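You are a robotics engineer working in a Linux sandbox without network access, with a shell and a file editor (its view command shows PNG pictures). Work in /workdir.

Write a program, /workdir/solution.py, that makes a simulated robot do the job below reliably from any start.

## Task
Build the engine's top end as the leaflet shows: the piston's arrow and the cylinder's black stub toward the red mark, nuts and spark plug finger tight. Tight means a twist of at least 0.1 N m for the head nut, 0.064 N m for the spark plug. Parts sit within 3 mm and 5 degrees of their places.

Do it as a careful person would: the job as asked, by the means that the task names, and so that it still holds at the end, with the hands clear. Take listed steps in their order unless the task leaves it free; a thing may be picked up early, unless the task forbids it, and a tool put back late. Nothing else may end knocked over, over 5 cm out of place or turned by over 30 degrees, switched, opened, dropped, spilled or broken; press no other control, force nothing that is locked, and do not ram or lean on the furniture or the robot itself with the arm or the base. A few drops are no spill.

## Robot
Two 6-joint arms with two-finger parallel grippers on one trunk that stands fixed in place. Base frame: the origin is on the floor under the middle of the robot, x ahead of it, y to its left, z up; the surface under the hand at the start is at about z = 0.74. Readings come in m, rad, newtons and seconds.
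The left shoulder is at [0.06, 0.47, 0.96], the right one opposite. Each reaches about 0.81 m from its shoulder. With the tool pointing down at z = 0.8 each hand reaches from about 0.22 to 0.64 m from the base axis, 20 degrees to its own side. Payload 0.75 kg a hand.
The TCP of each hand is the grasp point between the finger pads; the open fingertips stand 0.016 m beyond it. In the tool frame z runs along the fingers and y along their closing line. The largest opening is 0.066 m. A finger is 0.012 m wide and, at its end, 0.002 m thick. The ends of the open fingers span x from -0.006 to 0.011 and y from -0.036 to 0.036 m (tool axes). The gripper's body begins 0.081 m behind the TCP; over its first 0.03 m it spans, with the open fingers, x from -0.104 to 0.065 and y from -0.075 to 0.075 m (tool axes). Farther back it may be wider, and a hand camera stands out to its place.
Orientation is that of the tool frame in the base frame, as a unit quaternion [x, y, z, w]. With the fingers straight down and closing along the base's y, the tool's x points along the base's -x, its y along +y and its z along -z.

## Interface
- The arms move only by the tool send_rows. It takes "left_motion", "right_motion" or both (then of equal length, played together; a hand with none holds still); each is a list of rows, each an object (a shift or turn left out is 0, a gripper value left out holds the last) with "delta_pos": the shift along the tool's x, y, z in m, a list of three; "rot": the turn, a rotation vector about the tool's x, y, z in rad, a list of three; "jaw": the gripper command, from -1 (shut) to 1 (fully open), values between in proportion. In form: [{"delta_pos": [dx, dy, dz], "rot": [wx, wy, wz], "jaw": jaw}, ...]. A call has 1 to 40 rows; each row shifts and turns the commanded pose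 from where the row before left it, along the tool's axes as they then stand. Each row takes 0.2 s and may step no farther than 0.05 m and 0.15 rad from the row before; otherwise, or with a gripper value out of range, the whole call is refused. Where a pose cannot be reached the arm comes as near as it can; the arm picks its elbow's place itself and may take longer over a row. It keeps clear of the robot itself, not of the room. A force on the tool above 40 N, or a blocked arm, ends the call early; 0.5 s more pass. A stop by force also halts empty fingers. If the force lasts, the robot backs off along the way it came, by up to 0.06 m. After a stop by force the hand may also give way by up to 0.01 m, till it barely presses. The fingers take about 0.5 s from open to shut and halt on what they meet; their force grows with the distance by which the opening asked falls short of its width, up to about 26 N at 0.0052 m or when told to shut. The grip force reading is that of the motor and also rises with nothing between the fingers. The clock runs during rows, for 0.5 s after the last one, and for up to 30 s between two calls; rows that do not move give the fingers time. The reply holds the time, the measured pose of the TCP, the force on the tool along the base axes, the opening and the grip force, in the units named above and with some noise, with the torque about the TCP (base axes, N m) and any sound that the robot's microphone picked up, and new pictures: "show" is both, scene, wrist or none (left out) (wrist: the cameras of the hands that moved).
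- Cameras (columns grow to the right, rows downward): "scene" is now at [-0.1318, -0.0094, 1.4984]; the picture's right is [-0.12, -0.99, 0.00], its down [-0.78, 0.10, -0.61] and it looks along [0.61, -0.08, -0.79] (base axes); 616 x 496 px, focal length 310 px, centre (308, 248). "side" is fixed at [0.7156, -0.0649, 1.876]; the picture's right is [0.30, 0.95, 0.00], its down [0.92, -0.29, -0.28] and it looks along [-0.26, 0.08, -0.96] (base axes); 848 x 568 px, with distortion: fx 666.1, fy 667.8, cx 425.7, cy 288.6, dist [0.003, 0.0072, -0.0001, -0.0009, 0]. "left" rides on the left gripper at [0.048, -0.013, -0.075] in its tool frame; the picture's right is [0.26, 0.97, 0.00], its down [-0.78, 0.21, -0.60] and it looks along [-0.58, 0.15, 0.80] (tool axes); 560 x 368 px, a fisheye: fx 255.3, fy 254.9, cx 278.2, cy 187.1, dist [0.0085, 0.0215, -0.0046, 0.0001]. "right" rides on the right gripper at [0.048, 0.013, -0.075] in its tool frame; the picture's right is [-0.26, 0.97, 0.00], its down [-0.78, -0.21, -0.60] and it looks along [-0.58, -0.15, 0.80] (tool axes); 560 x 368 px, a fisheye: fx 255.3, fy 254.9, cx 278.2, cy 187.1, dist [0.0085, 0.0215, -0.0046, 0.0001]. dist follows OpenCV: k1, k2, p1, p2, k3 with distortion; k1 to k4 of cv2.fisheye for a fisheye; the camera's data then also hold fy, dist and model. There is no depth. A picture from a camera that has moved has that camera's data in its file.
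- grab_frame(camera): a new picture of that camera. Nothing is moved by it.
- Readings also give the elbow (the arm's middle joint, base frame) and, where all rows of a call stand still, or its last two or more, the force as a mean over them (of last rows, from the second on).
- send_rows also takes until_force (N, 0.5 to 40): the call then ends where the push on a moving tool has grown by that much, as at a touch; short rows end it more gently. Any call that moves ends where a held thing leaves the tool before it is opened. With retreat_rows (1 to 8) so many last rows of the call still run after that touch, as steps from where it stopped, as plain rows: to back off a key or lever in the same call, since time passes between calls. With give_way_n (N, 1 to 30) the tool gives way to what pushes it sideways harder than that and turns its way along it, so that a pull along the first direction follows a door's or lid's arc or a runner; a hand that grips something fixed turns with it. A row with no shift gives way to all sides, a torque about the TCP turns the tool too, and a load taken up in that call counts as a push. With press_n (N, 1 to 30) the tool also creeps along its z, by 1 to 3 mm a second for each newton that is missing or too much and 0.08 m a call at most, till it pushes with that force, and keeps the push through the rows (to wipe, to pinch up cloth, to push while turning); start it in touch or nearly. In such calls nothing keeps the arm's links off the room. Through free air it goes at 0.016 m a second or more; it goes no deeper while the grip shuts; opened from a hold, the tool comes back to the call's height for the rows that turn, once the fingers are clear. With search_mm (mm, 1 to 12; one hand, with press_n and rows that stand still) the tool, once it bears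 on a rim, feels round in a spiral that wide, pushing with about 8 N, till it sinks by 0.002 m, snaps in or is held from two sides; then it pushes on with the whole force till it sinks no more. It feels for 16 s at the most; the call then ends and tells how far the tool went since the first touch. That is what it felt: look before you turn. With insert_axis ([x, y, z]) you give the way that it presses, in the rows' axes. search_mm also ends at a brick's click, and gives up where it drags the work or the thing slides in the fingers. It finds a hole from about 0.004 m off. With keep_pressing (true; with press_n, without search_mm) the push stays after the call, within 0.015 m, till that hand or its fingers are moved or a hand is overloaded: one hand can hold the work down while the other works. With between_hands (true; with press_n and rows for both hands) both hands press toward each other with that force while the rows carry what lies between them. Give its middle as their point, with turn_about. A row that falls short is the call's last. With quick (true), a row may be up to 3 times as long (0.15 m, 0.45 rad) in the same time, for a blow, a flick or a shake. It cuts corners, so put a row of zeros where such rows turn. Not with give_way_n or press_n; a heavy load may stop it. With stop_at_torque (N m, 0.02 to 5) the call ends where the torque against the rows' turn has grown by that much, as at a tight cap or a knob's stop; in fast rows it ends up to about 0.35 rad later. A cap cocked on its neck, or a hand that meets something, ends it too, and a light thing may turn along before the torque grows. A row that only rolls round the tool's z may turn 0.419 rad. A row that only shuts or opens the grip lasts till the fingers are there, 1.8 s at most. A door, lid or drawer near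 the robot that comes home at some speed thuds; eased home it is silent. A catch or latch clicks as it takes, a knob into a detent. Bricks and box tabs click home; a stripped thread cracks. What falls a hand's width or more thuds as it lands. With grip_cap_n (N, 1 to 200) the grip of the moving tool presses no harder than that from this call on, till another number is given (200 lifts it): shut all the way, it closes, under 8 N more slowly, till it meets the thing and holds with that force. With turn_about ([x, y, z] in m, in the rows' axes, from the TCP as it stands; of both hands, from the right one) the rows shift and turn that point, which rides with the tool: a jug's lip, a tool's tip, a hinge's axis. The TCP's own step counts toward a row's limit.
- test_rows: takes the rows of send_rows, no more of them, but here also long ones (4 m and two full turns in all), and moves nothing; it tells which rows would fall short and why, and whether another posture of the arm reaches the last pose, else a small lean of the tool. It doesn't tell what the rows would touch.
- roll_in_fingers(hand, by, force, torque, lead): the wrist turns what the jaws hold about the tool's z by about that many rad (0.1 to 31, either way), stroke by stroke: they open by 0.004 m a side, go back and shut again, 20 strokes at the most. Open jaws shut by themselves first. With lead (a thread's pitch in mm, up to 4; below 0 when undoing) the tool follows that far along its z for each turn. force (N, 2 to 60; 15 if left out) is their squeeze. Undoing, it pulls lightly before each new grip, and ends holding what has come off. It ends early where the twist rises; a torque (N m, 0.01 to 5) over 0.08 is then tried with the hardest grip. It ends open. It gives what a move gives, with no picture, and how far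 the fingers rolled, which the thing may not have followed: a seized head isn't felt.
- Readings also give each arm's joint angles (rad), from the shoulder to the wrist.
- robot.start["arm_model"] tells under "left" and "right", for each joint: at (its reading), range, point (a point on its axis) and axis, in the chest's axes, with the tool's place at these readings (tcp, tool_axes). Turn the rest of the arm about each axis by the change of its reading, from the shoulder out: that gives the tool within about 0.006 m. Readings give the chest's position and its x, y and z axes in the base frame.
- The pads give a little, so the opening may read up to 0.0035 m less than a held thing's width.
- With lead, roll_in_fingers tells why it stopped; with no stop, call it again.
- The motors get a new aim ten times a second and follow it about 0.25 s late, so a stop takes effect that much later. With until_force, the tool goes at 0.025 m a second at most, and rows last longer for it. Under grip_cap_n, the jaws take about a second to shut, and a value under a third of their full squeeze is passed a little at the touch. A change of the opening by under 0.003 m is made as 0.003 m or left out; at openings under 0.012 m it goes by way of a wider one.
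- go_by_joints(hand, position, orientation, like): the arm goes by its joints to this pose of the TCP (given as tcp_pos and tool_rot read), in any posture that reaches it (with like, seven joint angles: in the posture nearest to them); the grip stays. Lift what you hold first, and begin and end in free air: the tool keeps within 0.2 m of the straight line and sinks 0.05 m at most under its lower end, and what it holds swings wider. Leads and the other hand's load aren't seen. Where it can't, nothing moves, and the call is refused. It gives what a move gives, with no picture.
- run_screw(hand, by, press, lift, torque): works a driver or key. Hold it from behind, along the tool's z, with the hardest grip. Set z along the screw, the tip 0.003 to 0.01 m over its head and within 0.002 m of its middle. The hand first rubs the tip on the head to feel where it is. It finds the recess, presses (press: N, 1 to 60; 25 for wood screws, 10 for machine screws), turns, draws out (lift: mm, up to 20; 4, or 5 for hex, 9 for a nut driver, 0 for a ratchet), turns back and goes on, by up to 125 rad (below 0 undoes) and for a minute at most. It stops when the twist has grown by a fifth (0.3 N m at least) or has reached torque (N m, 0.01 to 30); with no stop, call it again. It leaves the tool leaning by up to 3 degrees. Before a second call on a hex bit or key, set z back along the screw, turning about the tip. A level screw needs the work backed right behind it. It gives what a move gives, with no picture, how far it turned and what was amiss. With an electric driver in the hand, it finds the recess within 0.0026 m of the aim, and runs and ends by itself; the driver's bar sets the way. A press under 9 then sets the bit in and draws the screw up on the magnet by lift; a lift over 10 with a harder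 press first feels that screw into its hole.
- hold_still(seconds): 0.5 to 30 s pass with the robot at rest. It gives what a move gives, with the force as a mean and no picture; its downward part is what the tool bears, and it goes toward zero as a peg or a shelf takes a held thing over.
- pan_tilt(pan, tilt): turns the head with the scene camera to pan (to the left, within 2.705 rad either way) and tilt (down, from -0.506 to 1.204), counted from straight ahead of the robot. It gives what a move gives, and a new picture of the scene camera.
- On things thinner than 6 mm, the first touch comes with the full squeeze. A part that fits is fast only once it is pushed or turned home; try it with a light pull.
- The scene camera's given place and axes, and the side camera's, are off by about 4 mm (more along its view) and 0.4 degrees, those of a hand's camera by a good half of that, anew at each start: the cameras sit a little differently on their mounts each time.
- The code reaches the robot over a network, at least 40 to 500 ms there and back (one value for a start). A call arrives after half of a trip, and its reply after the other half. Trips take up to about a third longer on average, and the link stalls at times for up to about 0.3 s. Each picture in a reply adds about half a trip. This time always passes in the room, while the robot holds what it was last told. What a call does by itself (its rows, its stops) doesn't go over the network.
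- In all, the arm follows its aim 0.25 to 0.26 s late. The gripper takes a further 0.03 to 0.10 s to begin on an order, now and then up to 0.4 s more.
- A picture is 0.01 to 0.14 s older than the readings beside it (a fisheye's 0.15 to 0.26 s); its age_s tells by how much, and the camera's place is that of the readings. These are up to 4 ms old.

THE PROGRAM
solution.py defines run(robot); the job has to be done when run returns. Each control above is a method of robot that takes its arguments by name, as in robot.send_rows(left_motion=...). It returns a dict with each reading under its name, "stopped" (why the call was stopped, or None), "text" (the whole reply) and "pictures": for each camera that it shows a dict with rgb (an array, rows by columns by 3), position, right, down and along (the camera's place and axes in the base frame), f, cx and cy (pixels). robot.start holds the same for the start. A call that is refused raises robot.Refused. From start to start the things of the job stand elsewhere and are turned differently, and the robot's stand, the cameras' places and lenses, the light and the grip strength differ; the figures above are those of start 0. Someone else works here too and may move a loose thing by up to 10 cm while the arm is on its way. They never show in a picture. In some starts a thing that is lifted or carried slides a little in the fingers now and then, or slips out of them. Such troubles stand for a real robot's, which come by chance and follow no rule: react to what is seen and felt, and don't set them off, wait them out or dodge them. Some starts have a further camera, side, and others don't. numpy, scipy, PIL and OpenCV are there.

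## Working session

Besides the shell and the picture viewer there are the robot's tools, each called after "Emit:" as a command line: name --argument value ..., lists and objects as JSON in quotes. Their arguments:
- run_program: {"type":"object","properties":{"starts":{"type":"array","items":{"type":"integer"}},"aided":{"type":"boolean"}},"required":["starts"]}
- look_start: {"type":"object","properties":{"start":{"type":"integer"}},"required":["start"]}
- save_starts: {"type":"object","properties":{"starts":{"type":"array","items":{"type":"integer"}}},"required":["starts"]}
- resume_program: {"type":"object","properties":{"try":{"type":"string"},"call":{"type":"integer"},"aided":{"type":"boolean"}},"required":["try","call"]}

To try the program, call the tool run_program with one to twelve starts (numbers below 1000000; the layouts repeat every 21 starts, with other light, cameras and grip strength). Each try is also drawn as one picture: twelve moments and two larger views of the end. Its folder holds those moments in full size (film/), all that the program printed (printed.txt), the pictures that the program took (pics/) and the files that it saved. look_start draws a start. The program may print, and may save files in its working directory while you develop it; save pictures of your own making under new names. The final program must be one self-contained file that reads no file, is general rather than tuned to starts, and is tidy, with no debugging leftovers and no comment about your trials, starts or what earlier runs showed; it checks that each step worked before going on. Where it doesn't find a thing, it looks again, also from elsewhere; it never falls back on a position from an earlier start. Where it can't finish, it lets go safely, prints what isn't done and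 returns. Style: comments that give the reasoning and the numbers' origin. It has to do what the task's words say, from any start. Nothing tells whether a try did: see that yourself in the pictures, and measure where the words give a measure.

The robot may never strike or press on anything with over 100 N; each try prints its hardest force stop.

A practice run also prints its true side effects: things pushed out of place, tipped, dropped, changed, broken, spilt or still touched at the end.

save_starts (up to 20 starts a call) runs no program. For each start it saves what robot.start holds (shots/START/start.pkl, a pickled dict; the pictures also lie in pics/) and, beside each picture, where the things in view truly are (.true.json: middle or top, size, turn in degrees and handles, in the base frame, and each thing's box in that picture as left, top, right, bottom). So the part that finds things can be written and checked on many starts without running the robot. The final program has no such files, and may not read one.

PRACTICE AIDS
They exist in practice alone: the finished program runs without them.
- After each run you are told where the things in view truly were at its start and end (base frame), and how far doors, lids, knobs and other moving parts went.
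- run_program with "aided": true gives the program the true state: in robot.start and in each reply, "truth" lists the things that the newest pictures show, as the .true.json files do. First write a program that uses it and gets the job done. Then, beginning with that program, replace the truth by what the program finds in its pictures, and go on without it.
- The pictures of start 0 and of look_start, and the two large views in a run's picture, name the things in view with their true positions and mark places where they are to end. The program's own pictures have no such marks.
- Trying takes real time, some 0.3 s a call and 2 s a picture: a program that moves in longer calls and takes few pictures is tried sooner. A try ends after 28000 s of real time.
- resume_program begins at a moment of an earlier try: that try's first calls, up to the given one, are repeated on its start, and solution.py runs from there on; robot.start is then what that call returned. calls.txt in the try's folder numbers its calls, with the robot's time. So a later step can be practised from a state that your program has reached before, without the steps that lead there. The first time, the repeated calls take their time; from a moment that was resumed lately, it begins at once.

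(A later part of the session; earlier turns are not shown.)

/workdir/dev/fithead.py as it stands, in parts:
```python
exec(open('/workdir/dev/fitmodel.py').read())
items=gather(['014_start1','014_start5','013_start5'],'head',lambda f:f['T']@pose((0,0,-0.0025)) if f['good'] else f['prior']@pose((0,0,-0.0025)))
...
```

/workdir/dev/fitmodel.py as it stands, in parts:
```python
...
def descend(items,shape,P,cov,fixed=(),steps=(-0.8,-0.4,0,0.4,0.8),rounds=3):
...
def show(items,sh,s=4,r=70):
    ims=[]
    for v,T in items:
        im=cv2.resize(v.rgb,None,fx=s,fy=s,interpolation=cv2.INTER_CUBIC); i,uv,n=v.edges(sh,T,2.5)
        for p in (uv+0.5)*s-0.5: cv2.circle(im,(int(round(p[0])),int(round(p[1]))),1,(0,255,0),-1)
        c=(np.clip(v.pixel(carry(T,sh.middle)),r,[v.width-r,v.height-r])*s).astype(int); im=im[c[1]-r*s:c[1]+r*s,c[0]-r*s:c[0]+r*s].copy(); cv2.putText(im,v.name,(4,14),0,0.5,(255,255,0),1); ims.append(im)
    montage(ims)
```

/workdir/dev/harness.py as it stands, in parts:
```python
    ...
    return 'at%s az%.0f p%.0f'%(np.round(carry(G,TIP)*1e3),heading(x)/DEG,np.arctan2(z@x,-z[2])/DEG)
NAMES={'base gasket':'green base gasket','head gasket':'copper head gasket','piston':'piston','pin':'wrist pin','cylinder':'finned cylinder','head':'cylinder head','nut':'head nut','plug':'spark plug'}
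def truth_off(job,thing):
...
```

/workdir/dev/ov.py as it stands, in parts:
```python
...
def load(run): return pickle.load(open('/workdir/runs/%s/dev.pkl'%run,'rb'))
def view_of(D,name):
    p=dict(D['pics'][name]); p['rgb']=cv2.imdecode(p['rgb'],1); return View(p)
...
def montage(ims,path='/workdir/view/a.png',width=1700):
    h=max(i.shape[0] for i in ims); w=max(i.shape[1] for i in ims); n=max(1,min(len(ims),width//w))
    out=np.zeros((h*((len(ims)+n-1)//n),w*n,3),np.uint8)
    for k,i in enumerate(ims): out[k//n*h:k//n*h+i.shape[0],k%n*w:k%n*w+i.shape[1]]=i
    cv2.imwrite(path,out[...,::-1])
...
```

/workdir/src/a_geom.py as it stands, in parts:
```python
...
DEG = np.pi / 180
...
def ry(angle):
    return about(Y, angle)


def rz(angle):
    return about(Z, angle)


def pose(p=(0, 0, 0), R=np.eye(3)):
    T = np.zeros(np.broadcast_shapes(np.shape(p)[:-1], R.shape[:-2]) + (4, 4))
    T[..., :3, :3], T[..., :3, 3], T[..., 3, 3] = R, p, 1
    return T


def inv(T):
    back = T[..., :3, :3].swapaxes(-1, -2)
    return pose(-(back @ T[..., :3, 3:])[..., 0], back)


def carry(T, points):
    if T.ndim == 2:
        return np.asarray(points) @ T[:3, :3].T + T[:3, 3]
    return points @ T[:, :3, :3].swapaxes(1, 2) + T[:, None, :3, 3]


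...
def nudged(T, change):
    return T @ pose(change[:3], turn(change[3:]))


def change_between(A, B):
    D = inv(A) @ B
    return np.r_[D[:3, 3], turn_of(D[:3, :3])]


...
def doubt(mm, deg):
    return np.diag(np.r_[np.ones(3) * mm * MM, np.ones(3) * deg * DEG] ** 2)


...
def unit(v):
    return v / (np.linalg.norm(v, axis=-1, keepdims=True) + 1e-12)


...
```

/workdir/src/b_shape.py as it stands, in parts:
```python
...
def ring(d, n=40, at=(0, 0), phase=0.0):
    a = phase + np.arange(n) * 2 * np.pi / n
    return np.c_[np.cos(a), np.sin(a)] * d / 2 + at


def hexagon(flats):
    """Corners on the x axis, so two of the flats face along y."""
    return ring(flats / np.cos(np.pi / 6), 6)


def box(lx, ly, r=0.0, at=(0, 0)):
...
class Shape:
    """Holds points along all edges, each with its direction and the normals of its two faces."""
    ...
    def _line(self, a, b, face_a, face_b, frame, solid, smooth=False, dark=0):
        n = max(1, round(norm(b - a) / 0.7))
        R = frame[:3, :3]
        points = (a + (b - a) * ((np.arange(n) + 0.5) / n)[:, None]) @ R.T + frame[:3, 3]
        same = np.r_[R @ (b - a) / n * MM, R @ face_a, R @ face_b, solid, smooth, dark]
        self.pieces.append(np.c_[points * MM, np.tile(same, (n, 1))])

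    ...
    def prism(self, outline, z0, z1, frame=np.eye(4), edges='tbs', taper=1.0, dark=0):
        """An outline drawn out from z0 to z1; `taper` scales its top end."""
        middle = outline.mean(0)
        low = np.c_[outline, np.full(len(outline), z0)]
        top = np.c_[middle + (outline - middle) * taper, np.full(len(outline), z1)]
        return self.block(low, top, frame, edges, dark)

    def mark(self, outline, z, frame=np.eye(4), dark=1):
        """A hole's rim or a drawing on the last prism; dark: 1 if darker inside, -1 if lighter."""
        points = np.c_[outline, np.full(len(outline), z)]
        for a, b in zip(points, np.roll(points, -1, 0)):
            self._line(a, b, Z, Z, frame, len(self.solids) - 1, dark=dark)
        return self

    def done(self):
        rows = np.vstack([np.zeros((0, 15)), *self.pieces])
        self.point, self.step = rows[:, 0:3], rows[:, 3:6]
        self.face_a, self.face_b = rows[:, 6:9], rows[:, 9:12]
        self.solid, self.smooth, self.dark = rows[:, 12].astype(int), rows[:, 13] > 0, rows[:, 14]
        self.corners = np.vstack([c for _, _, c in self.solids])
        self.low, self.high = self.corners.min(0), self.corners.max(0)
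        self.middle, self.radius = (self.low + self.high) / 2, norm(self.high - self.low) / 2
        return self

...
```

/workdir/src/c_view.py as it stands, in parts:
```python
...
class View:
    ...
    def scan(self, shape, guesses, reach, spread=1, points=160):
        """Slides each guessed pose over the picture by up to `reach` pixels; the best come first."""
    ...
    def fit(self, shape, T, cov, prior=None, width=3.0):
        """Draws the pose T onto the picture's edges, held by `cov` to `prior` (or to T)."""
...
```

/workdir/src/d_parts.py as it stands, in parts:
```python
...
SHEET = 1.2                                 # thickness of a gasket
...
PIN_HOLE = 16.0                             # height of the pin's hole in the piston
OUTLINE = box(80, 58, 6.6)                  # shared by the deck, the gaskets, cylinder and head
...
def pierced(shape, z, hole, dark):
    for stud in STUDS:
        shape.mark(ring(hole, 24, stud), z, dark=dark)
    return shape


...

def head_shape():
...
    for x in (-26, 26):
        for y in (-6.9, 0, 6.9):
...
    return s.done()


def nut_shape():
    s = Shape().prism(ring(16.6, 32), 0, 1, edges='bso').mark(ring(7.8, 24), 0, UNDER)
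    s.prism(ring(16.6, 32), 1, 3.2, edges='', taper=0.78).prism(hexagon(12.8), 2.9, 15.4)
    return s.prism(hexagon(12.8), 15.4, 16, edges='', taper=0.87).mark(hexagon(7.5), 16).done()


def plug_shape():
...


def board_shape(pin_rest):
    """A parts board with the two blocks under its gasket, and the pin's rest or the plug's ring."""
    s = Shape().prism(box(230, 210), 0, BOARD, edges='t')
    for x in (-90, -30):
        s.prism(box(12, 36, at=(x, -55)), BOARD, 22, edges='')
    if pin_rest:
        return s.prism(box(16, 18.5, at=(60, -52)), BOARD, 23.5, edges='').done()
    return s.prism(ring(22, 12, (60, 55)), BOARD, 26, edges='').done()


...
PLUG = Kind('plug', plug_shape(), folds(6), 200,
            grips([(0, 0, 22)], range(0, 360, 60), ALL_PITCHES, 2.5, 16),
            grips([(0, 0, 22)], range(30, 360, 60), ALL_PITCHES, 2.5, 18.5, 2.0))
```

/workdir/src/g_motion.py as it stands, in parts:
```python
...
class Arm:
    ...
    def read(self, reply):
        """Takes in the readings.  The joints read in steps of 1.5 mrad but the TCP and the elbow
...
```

View /workdir/view/a.png

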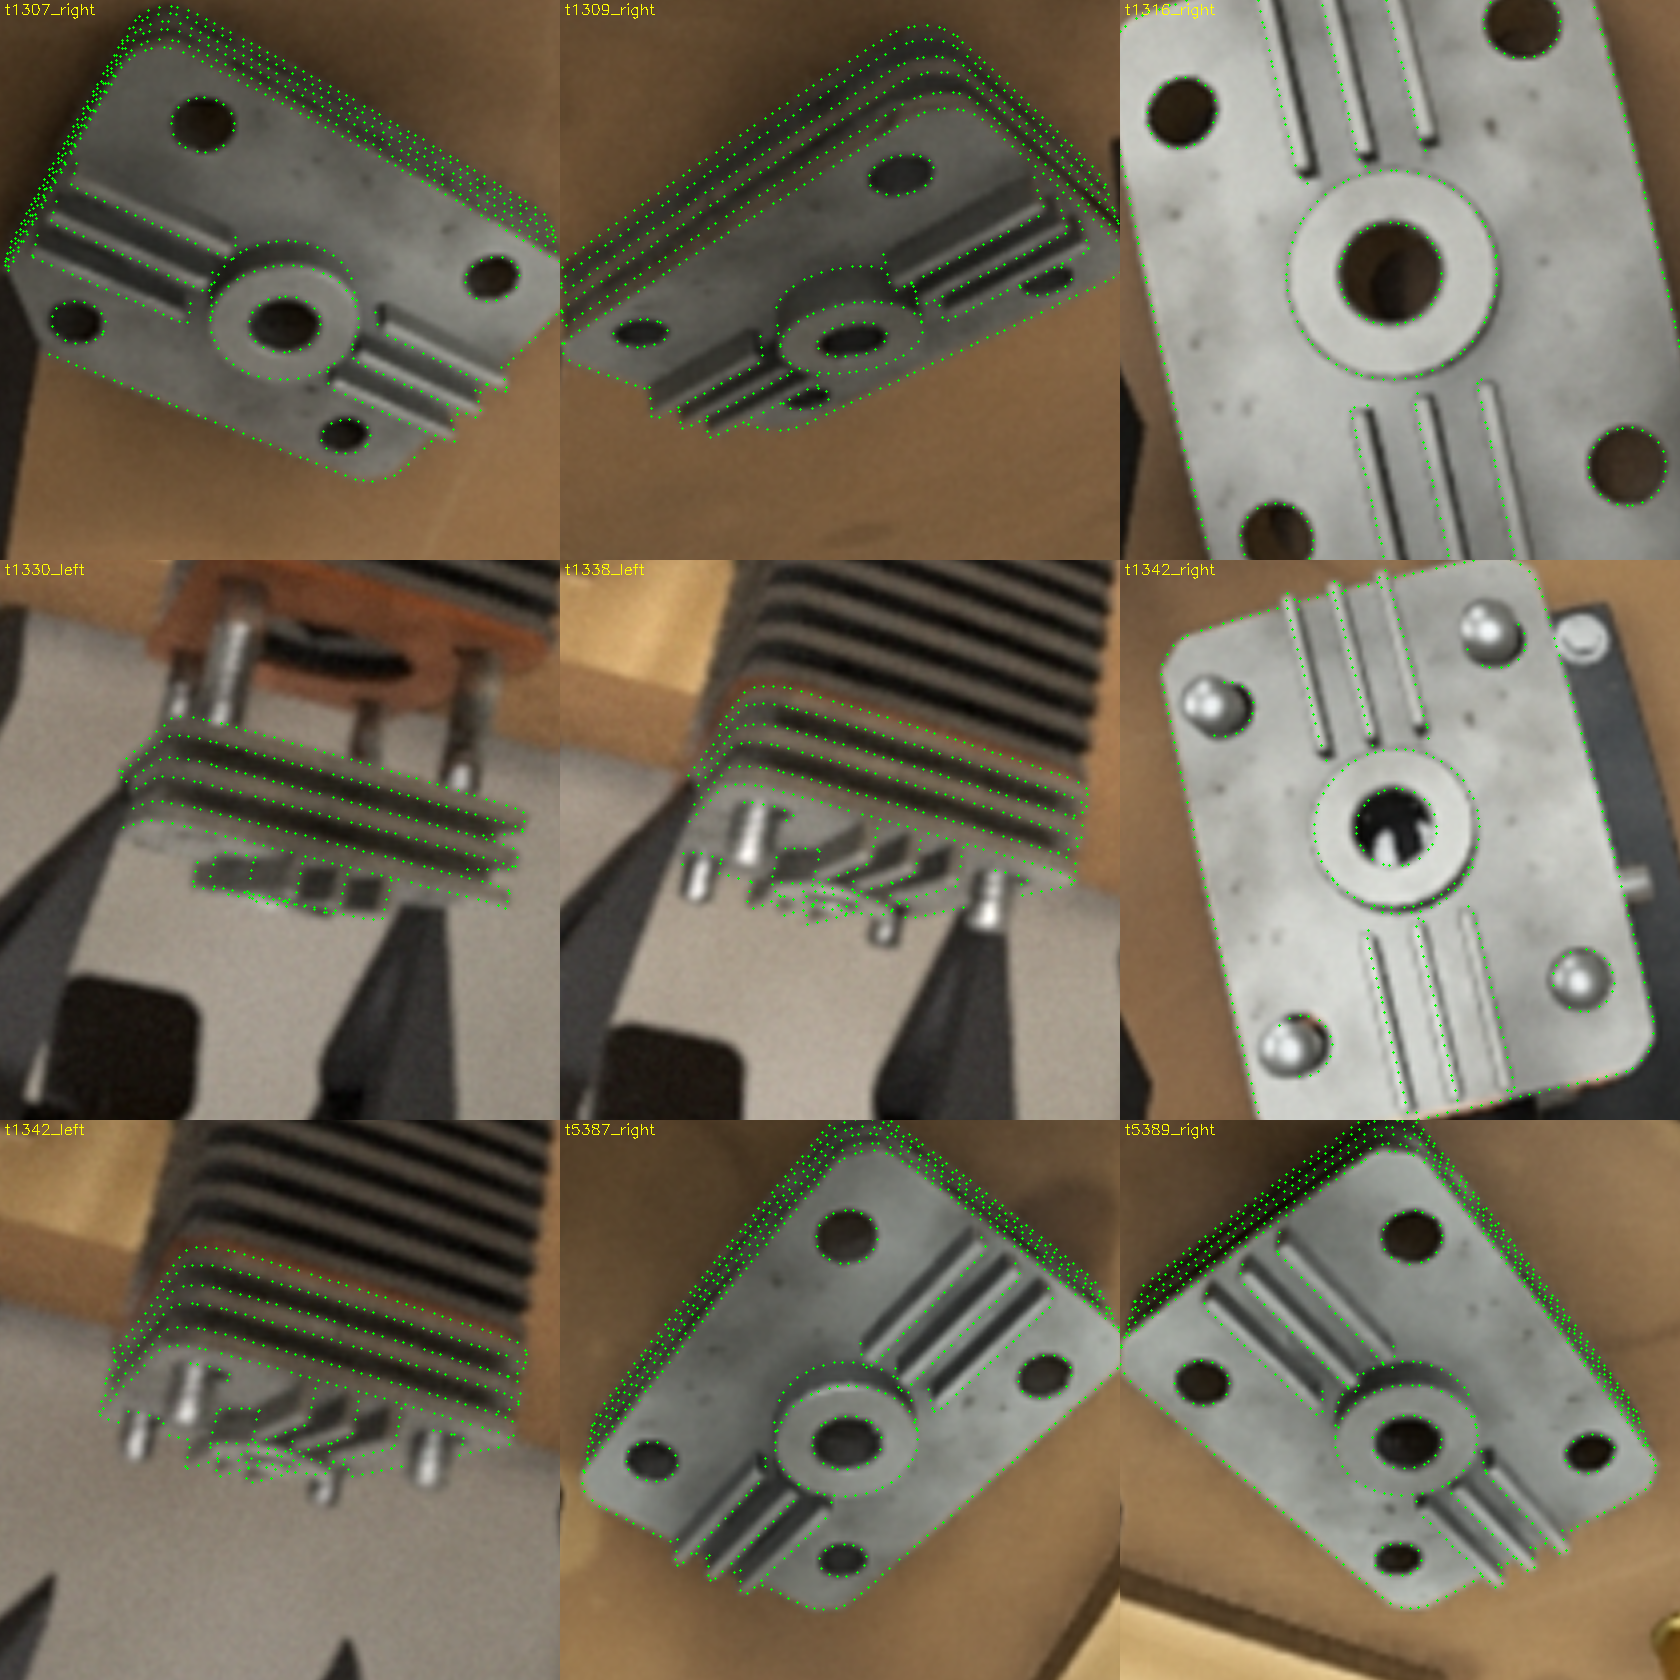

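```bash
cd /workdir; python dev/ov.py 014_start1 549 551 553 555 -w plug -s 6 -r 70 -n -g 1.3
```

```text
(no output)
```

View /workdir/view/a.png

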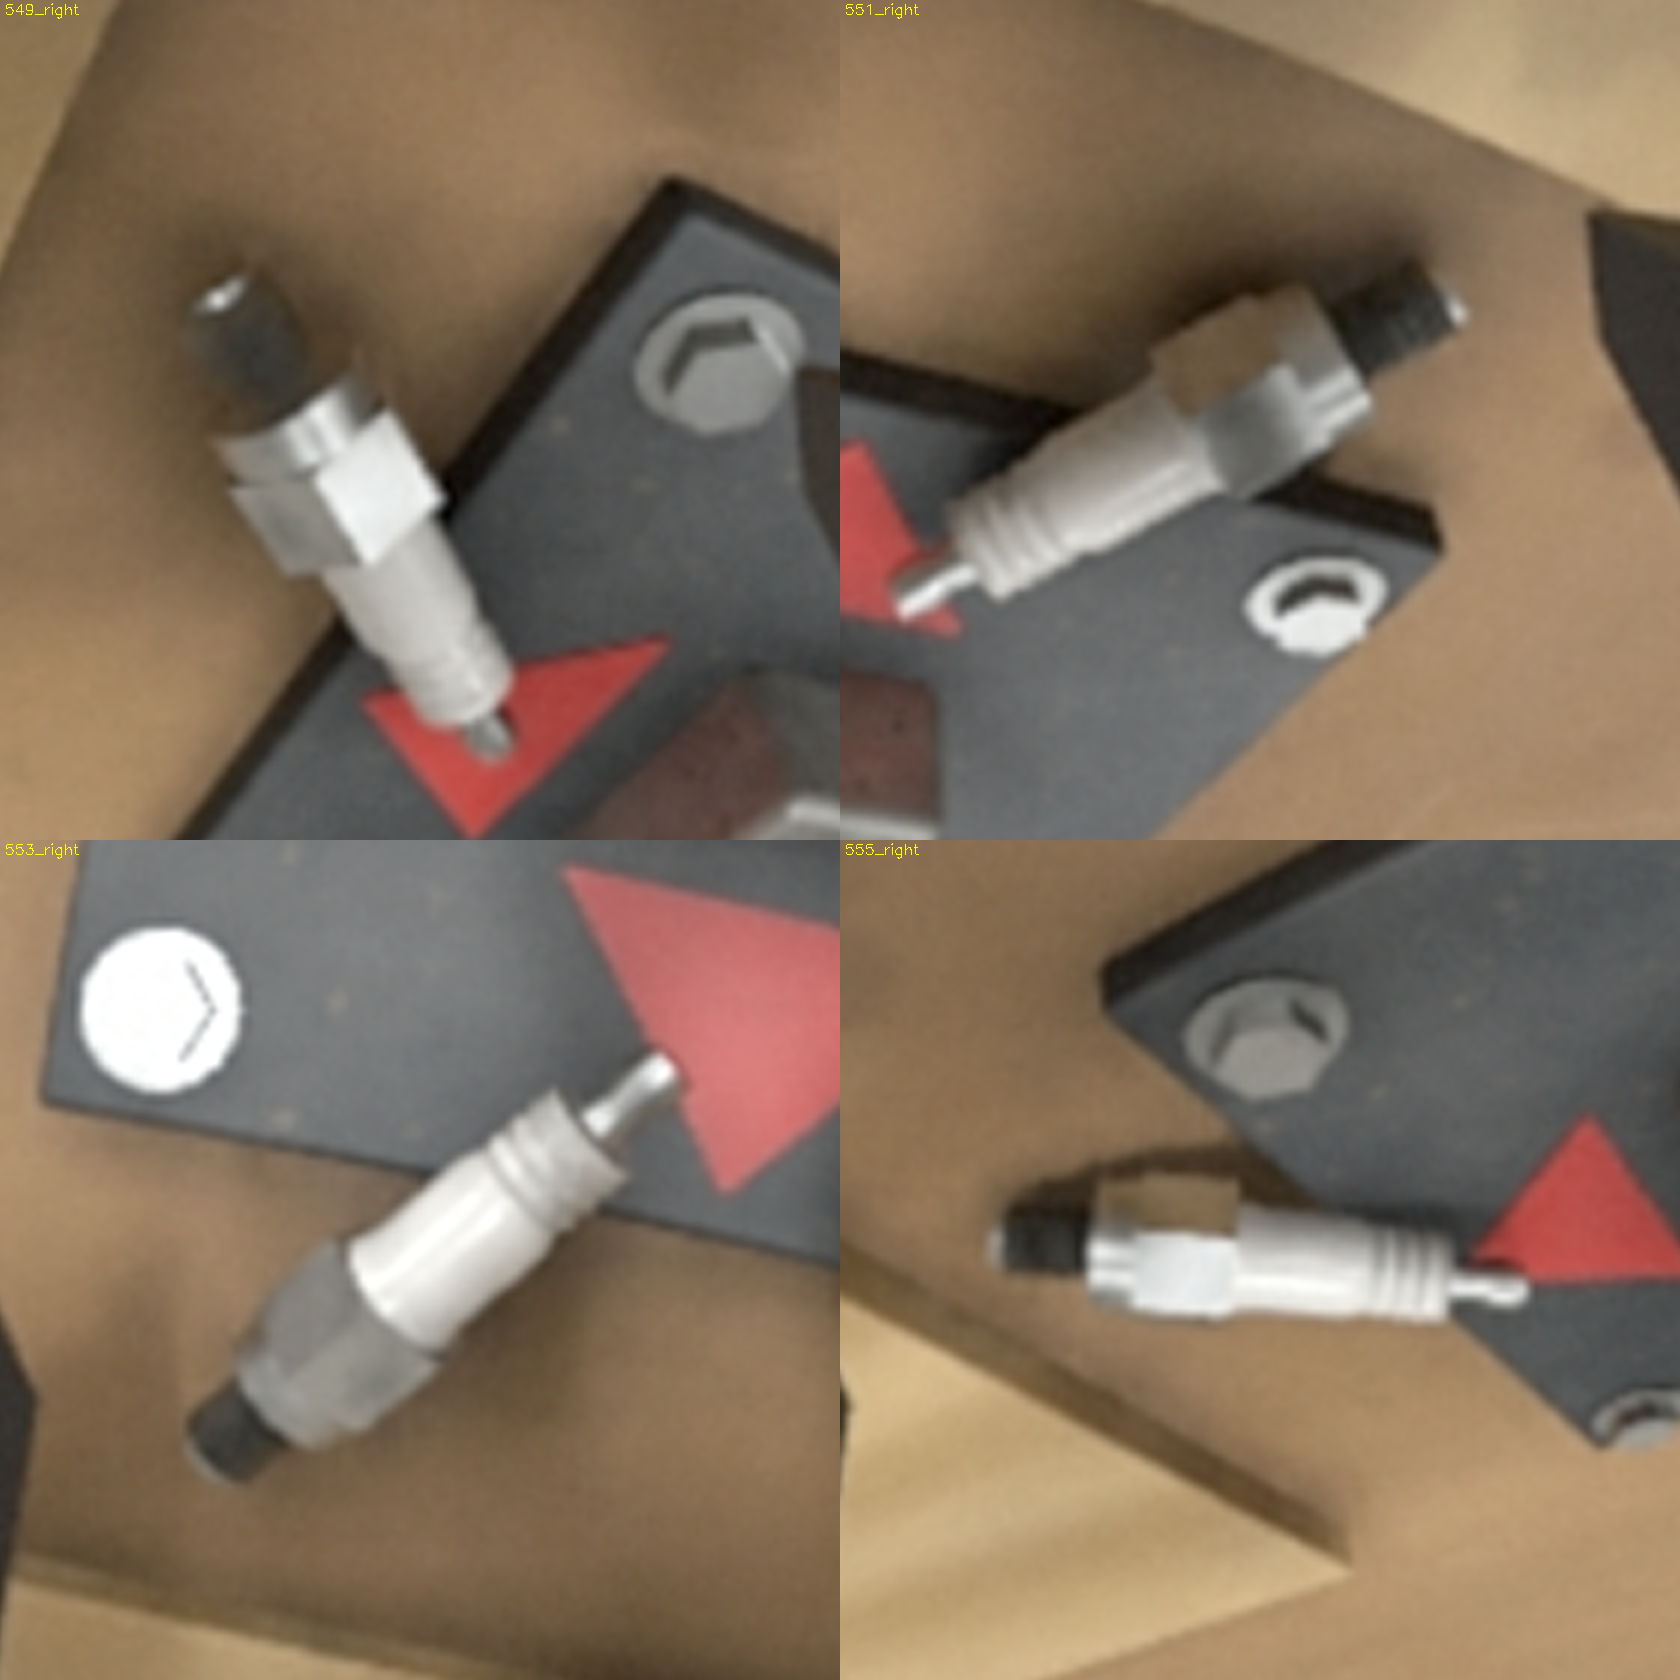

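```bash
cd /workdir; cat > dev/fitplug.py <<'E'
exec(open('/workdir/dev/fitmodel.py').read())
D=load('014_start1'); F={f['pic']:f for f in D['fits'] if f['what']=='plug' and f['pic']<'556'}
V={k:view_of(D,k) for k in F}
t=[x for x in F['549_right']['truth'] if x['name']=='spark plug'][0]; print(t)
mid=carry(F['549_right']['cam']@F['549_right']['prior'],PLUG.shape.middle)
def shape(p):
    s = Shape().prism(ring(p['td'], 24), p['t0'], p['t1'], edges='bs').prism(ring(p['cd'], 24), p['t1'], p['c1'], edges='bs')
    s.prism(hexagon(16), p['c1'], p['h1']).prism(ring(p['id'], 24), p['h1'], p['i1'], edges='s', taper=p['id2']/p['id']).prism(ring(p['id3'], 24), p['i1'], p['i2'], edges='ts')
    return s.prism(ring(p['ed'], 24), p['i2'], 62, edges='tso').done()
P=dict(td=9.4,t0=0.5,t1=10.2,cd=15.2,c1=15.6,h1=26.8,id=13,i1=43,id2=12,id3=10.8,i2=52.8,ed=4)
sh=shape(P); best=[]
for yaw in range(0,360,8):
  for tilt in (80,90,100):
    T=pose(mid,rz(yaw*DEG)@ry(tilt*DEG))@pose(-sh.middle)
    best.append((sum(V[k].scan(sh,[inv(F[k]['cam'])@T],8,2)[0][0] for k in F),yaw,tilt))
best.sort(); print(best[-4:]); _,yaw,tilt=best[-1]
res=[]
for roll in range(0,60,10):
    T=pose(mid,rz(yaw*DEG)@ry(tilt*DEG)@rz(roll*DEG))@pose(-sh.middle)
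    fits=[V[k].fit(sh,V[k].scan(sh,[inv(F[k]['cam'])@T],10,1)[0][1],doubt(2,np.array([4,4,5])),width=3) for k in F]
    res.append((sum(f.score for f in fits),roll,fits)); print(roll,[round(f.score,2) for f in fits])
fits=max(res)[2]; items=[]
for k,f in zip(F,fits): V[k].name=k; items.append([V[k],f.T])
for rnd in range(2):
    descend(items,shape,P,doubt(0.6,np.array([1.5,1.5,3])),rounds=2)
    W=[F[k]['cam']@it[1] for k,it in zip(F,items)]
    for w in W: print(carry(w,[0,0,.031]),w[:3,2],w[:3,0])
    m=nudged(W[0],np.mean([change_between(W[0],w) for w in W],0))
    for k,it in zip(F,items): it[1]=V[k].scan(shape(P),[inv(F[k]['cam'])@m],4,0)[0][1]
descend(items,shape,P,doubt(0.3,np.array([.7,.7,2])),rounds=1)
show(items,shape(P),6)
E
time python dev/fitplug.py
```

```text
{'name': 'spark plug', 'centre': [0.436, -0.148, 0.752], 'size': [0.016, 0.018, 0.063], 'yaw': 119.0, 'tilt': 79, 'foot_top_z': [0.735, 0.768]}
[(2.5263232588768005, 48, 90), (2.548517942428589, 56, 90), (2.8847606778144836, 48, 80), (2.965953528881073, 56, 80)]
0 [0.52, 0.54, 0.59, 0.56]
10 [0.52, 0.55, 0.59, 0.57]
20 [0.41, 0.51, 0.52, 0.54]
30 [0.51, 0.56, 0.58, 0.53]
40 [0.53, 0.56, 0.59, 0.56]
50 [0.52, 0.54, 0.6, 0.56]
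[0.53 0.54 0.59 0.56]
{'td': 9.0, 't0': 0.5, 't1': 10.6, 'cd': 14.4, 'c1': 15.6, 'h1': 26.8, 'id': 12.6, 'i1': 42.2, 'id2': 12.0, 'id3': 10.8, 'i2': 52.4, 'ed': 3.2} [0.54 0.59 0.61 0.58]
{'td': 9.0, 't0': 0.5, 't1': 10.6, 'cd': 14.4, 'c1': 15.6, 'h1': 26.8, 'id': 12.6, 'i1': 41.93, 'id2': 11.73, 'id3': 10.53, 'i2': 52.4, 'ed': 3.73} [0.53 0.59 0.59 0.6 ]
[ 0.438 -0.15   0.751] [0.598 0.775 0.204] [-0.551  0.582 -0.598]
[ 0.437 -0.151  0.753] [0.589 0.782 0.205] [-0.544  0.571 -0.615]
[ 0.437 -0.15   0.75 ] [0.602 0.786 0.143] [-0.596  0.561 -0.575]
[ 0.437 -0.15   0.751] [0.602 0.77  0.211] [-0.576  0.602 -0.553]
[0.53 0.58 0.59 0.6 ]
{'td': 9.4, 't0': 0.5, 't1': 10.6, 'cd': 14.4, 'c1': 15.6, 'h1': 26.8, 'id': 12.6, 'i1': 41.93, 'id2': 11.73, 'id3': 10.53, 'i2': 52.4, 'ed': 3.73} [0.53 0.59 0.6  0.6 ]
{'td': 9.4, 't0': 0.5, 't1': 10.6, 'cd': 14.4, 'c1': 15.87, 'h1': 26.8, 'id': 12.6, 'i1': 41.93, 'id2': 11.73, 'id3': 10.8, 'i2': 52.4, 'ed': 4.26} [0.55 0.61 0.61 0.58]
[ 0.437 -0.15   0.751] [0.601 0.775 0.194] [-0.553  0.579 -0.6  ]
[ 0.437 -0.15   0.752] [0.596 0.774 0.214] [-0.533  0.58  -0.616]
[ 0.437 -0.15   0.75 ] [0.606 0.781 0.153] [-0.587  0.568 -0.577]
[ 0.437 -0.15   0.751] [0.603 0.768 0.214] [-0.58   0.607 -0.544]
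[0.53 0.59 0.58 0.58]
{'td': 8.6, 't0': 0.5, 't1': 10.6, 'cd': 15.2, 'c1': 15.87, 'h1': 27.2, 'id': 12.6, 'i1': 41.93, 'id2': 11.73, 'id3': 10.8, 'i2': 52.4, 'ed': 4.26} [0.51 0.61 0.6  0.57]
real	0m10.865s
user	0m10.728s
sys	0m0.249s
```

View /workdir/view/a.png

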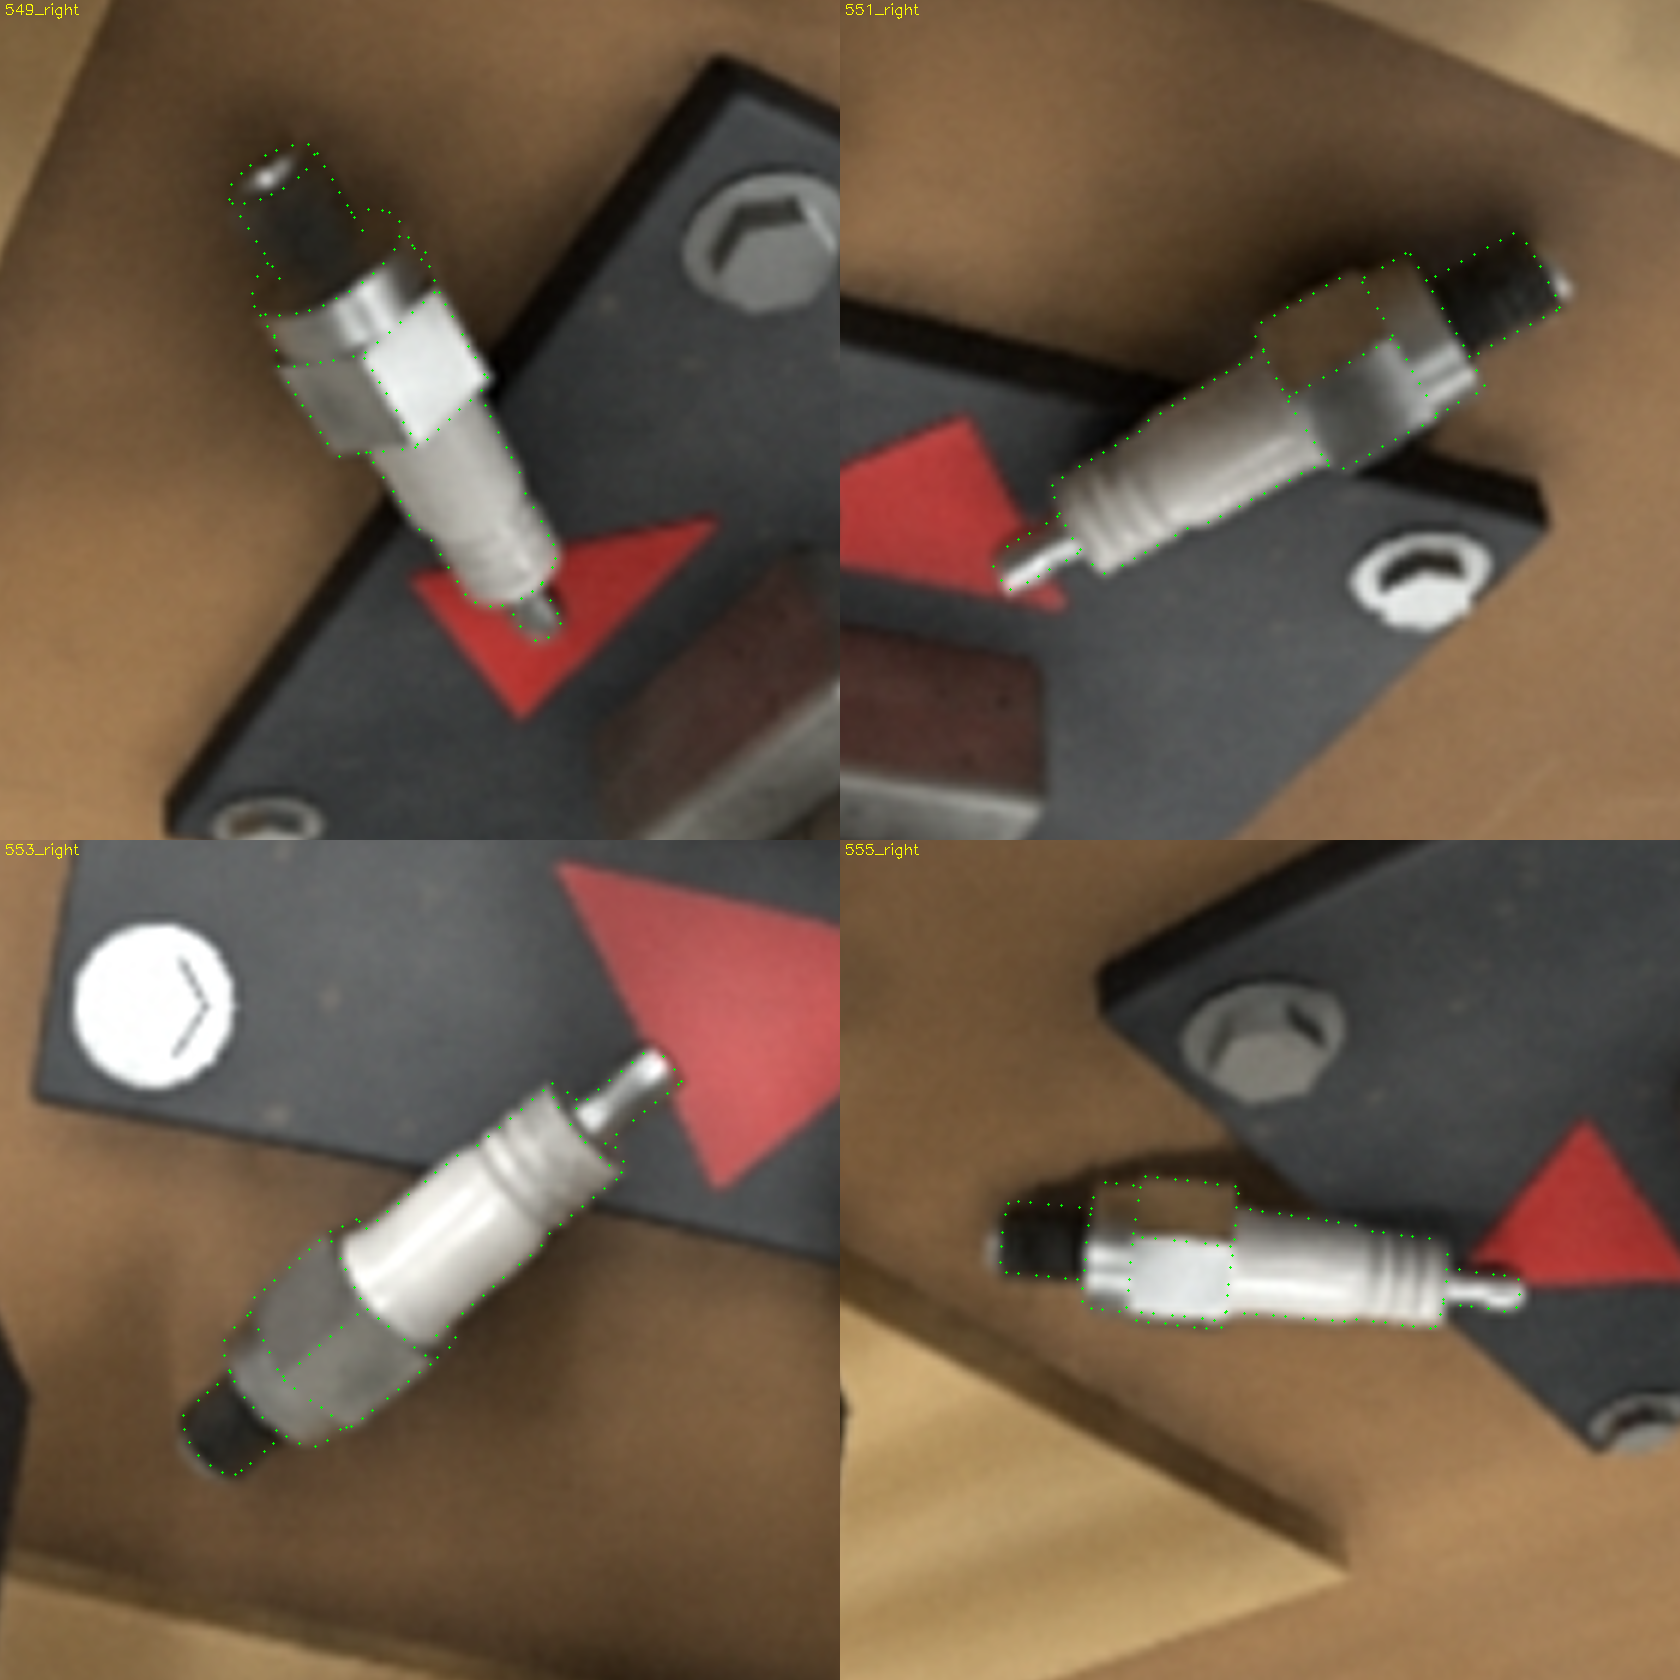

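```bash
cd /workdir; python - <<'E'
import re
p='src/d_parts.py'; s=open(p).read()
a=s.index('def head_shape'); b=s.index('def nut_shape')
s=s[:a]+'''def head_shape():
    s = Shape().prism(OUTLINE, 0, HEAD_TOP).ribs(OUTLINE, (2.8, 6, 9, 12.4))
    pierced(s, HEAD_TOP, 8.8, 1).prism(ring(22.3), HEAD_TOP, BOSS).mark(ring(11), BOSS)
    for x in (-26, 26):
        for y in (-6.9, 0, 6.9):
            s.prism(box(25.5, 1.1, at=(x, y)), HEAD_TOP, BOSS, edges='tso')
    return s.done()


'''+s[b:]
a=s.index('def plug_shape'); b=s.index('def board_shape')
s=s[:a]+'''def plug_shape():
    s = Shape().prism(ring(9.3, 24), 0, PLUG_THREAD, edges='bs')
    s.prism(ring(14.6, 24), PLUG_THREAD, 15.6, edges='bs').prism(hexagon(16), 15.6, 26.8)
    s.prism(ring(12.6, 24), 26.8, 42, edges='s', taper=0.93).prism(ring(10.8, 24), 42, 52.4, edges='ts')
    return s.prism(ring(3.9, 24), 52.4, 62, edges='tso').done()


'''+s[b:]
s=s.replace("""PIN_HOLE = 16.0 ""","""HEAD_TOP, BOSS = 15.2, 21.6                 # heights of the head's top face and of the plug's seat
PLUG_THREAD = 10.4                          # length of the plug's thread
PIN_HOLE = 16.0 """)
open(p,'w').write(s)
p='src/b_shape.py'; s=open(p).read()
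s=s.replace('''    def done(self):''','''    def ribs(self, outline, heights):
        """Lines round the last prism; they run together from above, so they count as facing down."""
        for a, b in zip(outline, np.roll(outline, -1, 0)):
            face = 0.8 * unit(np.cross(np.r_[b - a, 0], Z)) - 0.6 * Z
            for z in heights:
                self._line(np.r_[a, z], np.r_[b, z], face, face, np.eye(4), len(self.solids) - 1)
        return self

    def done(self):''')
open(p,'w').write(s)
E
for r in 0 2 8; do grep SWEEP runs/014_start$r/notes.txt | awk '{printf "%s ",$4}'; echo; done
python dev/ov.py 014_start0 $(grep SWEEP runs/014_start0/notes.txt | awk '{printf "%s ",$4}' | cut -d' ' -f1-12) -s 1 -n
```

```text
024_right 026_right 028_right 030_right 032_right 035_left 037_left 039_left 042_right 044_right 046_right 048_right 050_right 052_right 
024_right 026_right 028_right 031_left 033_left 035_left 037_left 040_right 042_right 044_right 046_right 048_right 050_right 052_right 
024_right 026_right 028_right 031_left 033_left 035_left 037_left 040_right 042_right 044_right 046_right 048_right 051_left 053_left 
```

View /workdir/view/a.png

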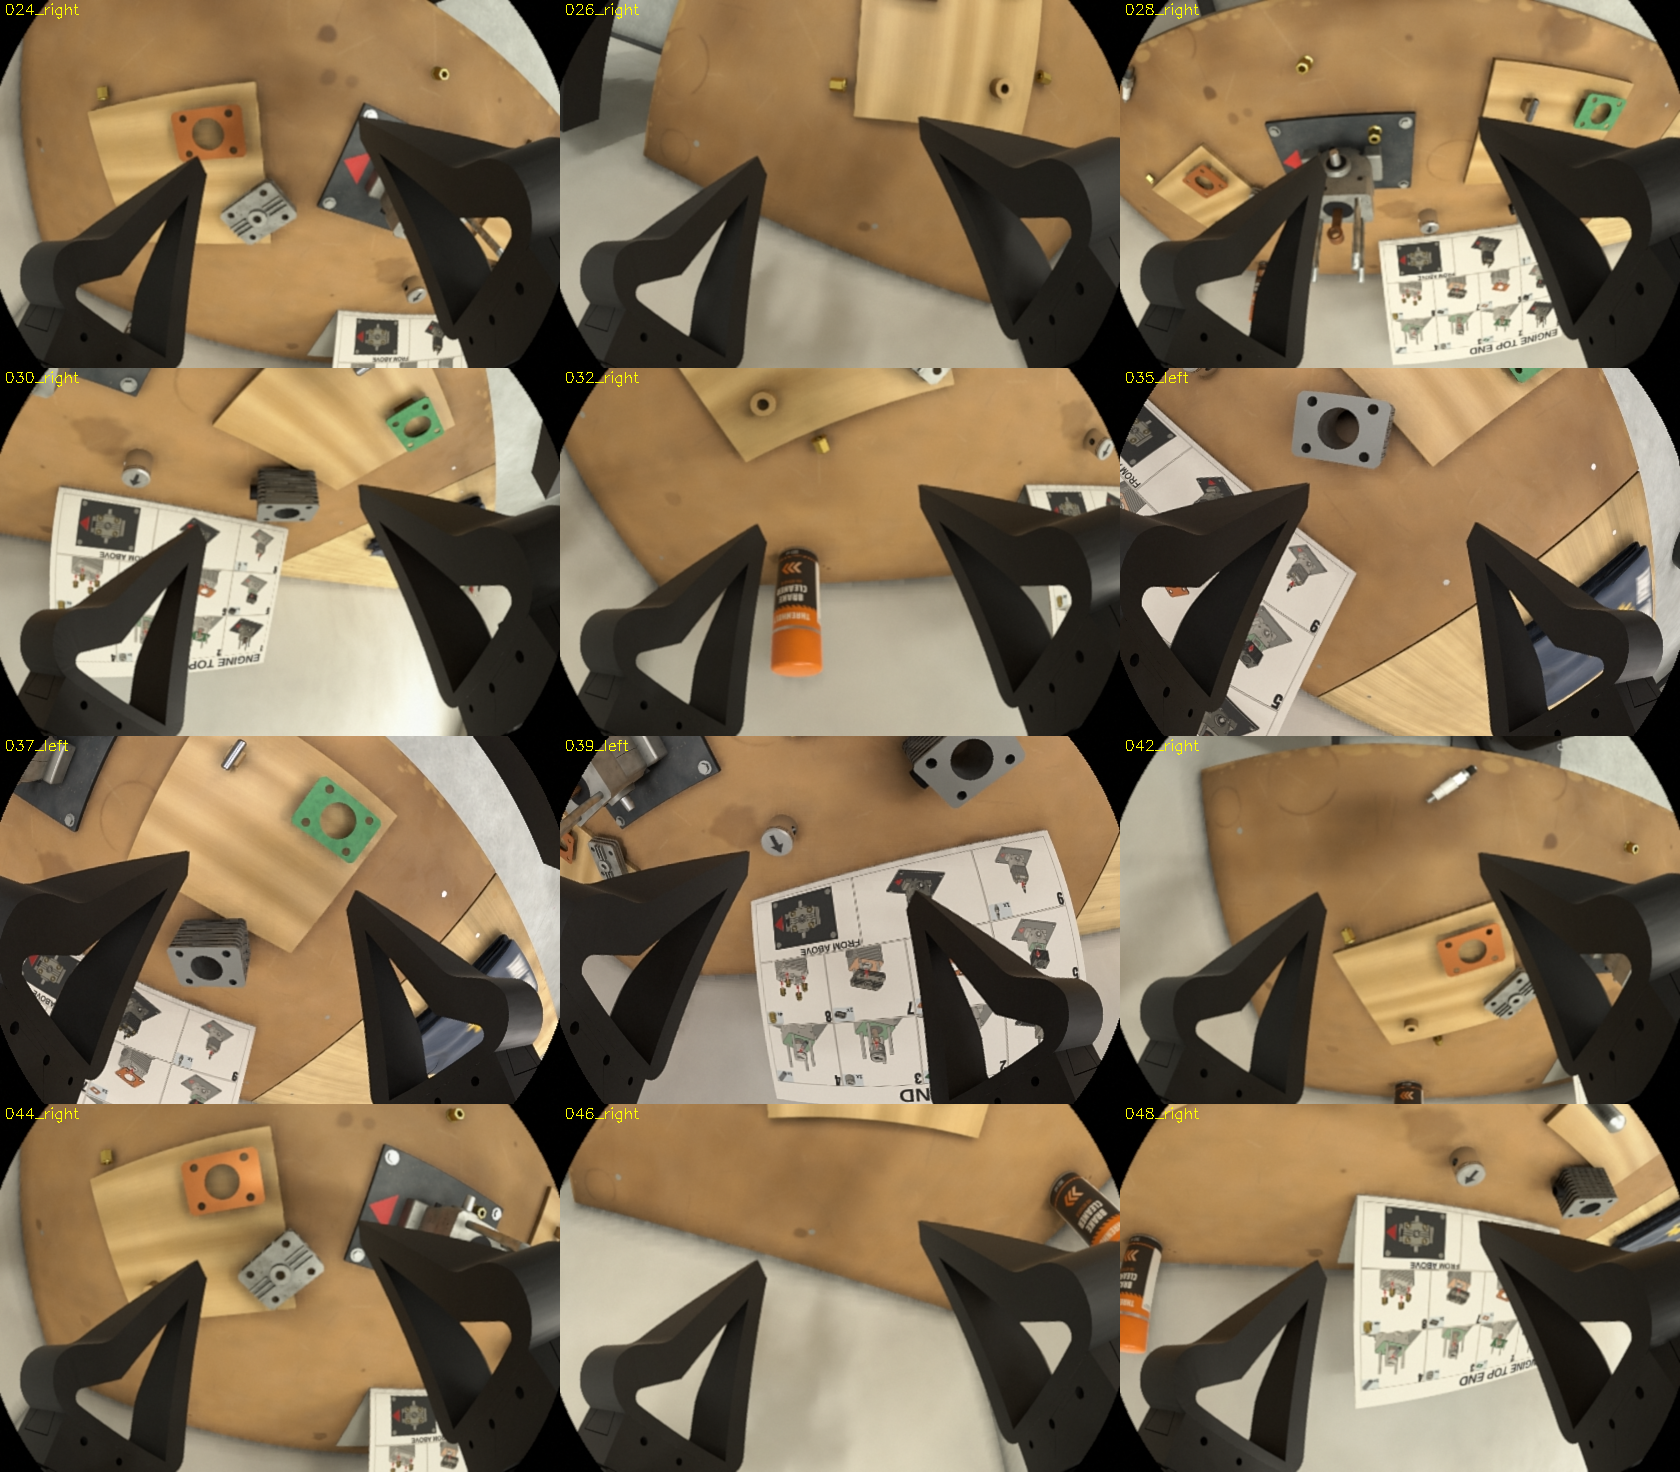

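```bash
cd /workdir; cat > dev/col.py <<'E'
exec(open('/workdir/dev/ov.py').read().split("if __name__")[0])
ims=[]
for run in (0,1,2,3,5,6,8,13):
    r='014_start%d'%run; D=load(r)
    names=[l.split()[3] for l in open('runs/%s/notes.txt'%r) if 'SWEEP' in l]
    for nm in names[:1]+names[5:6]+names[3:4]:
        v=view_of(D,nm); L=np.log(v.soft+12); red,blue=L[...,0]-L[...,1],L[...,2]-L[...,1]
        w=(red>0.12)&(blue<-0.2)&(v.clear>0); a,b=np.median(red[w]),np.median(blue[w]); print(r,nm,round(a,2),round(b,2),round(w.mean(),2),np.median(v.soft[w],0))
        red-=a; blue-=b
        im=np.dstack([128+red*350,128-blue*250+red*0,128+blue*250]).clip(0,255).astype(np.uint8)
        ims+= [im]
montage(ims[:15])
E
python dev/col.py; python - <<'E'
import pickle,json,glob
for n in (0,2,3,8):
    for f in glob.glob('/workdir/shots/%d/pics/*scene*.true.json'%n):
        t=json.load(open(f)); t=t if isinstance(t,list) else t['things']
        for x in t:
            if not any(k in x['name'] for k in('nut','gasket','piston','pin','cylinder','plug','head')): print(n,x)
E
```

```text
014_start0 024_right 0.24 -0.41 0.55 [162.318 124.677  79.105]
014_start0 035_left 0.25 -0.34 0.46 [168.913 129.222  87.521]
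014_start0 030_right 0.22 -0.4 0.32 [183.934 143.859  92.057]
014_start1 024_left 0.26 -0.36 0.49 [159.304 119.344  79.345]
014_start1 036_left 0.26 -0.34 0.49 [163.225 122.183  83.362]
014_start1 031_right 0.24 -0.33 0.32 [142.358 109.76   75.191]
014_start2 024_right 0.23 -0.37 0.54 [132.91  103.185  67.5  ]
014_start2 035_left 0.24 -0.35 0.35 [155.556 119.716  80.023]
014_start2 031_left 0.23 -0.37 0.34 [170.548 133.298  88.719]
014_start3 024_right 0.23 -0.37 0.5 [163.497 127.02   83.631]
014_start3 035_left 0.24 -0.38 0.14 [169.675 129.901  84.73 ]
014_start3 031_left 0.23 -0.35 0.49 [177.695 138.993  94.228]
014_start5 024_right 0.2 -0.33 0.52 [151.532 123.115  85.71 ]
014_start5 035_left 0.24 -0.34 0.42 [174.242 134.941  91.833]
014_start5 031_left 0.24 -0.33 0.47 [186.679 143.858  98.882]
014_start6 024_left 0.24 -0.35 0.43 [132.636 100.918  67.643]
014_start6 035_right 0.27 -0.38 0.34 [147.063 108.264  69.687]
014_start6 031_right 0.27 -0.37 0.54 [147.486 109.6    71.374]
014_start8 024_right 0.19 -0.3 0.49 [139.432 113.803  81.713]
014_start8 035_left 0.2 -0.32 0.13 [151.316 119.929  83.944]
014_start8 031_left 0.19 -0.3 0.36 [154.583 125.056  90.253]
014_start13 025_right 0.22 -0.35 0.51 [148.498 116.065  79.241]
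014_start13 034_left 0.26 -0.39 0.31 [134.346  97.704  62.802]
8 {'name': 'folded blue t-shirt', 'centre': [0.48, 0.704, 0.769], 'size': [0.286, 0.372, 0.02], 'yaw': -89.0, 'tilt': 0, 'foot_top_z': [0.756, 0.781], 'box': [33, 215, 145, 300]}
8 {'name': 'folded blue t-shirt', 'centre': [0.488, 0.695, 0.749], 'size': [0.286, 0.372, 0.02], 'yaw': -91.0, 'tilt': 0, 'foot_top_z': [0.736, 0.762], 'box': [58, 220, 151, 299]}
```

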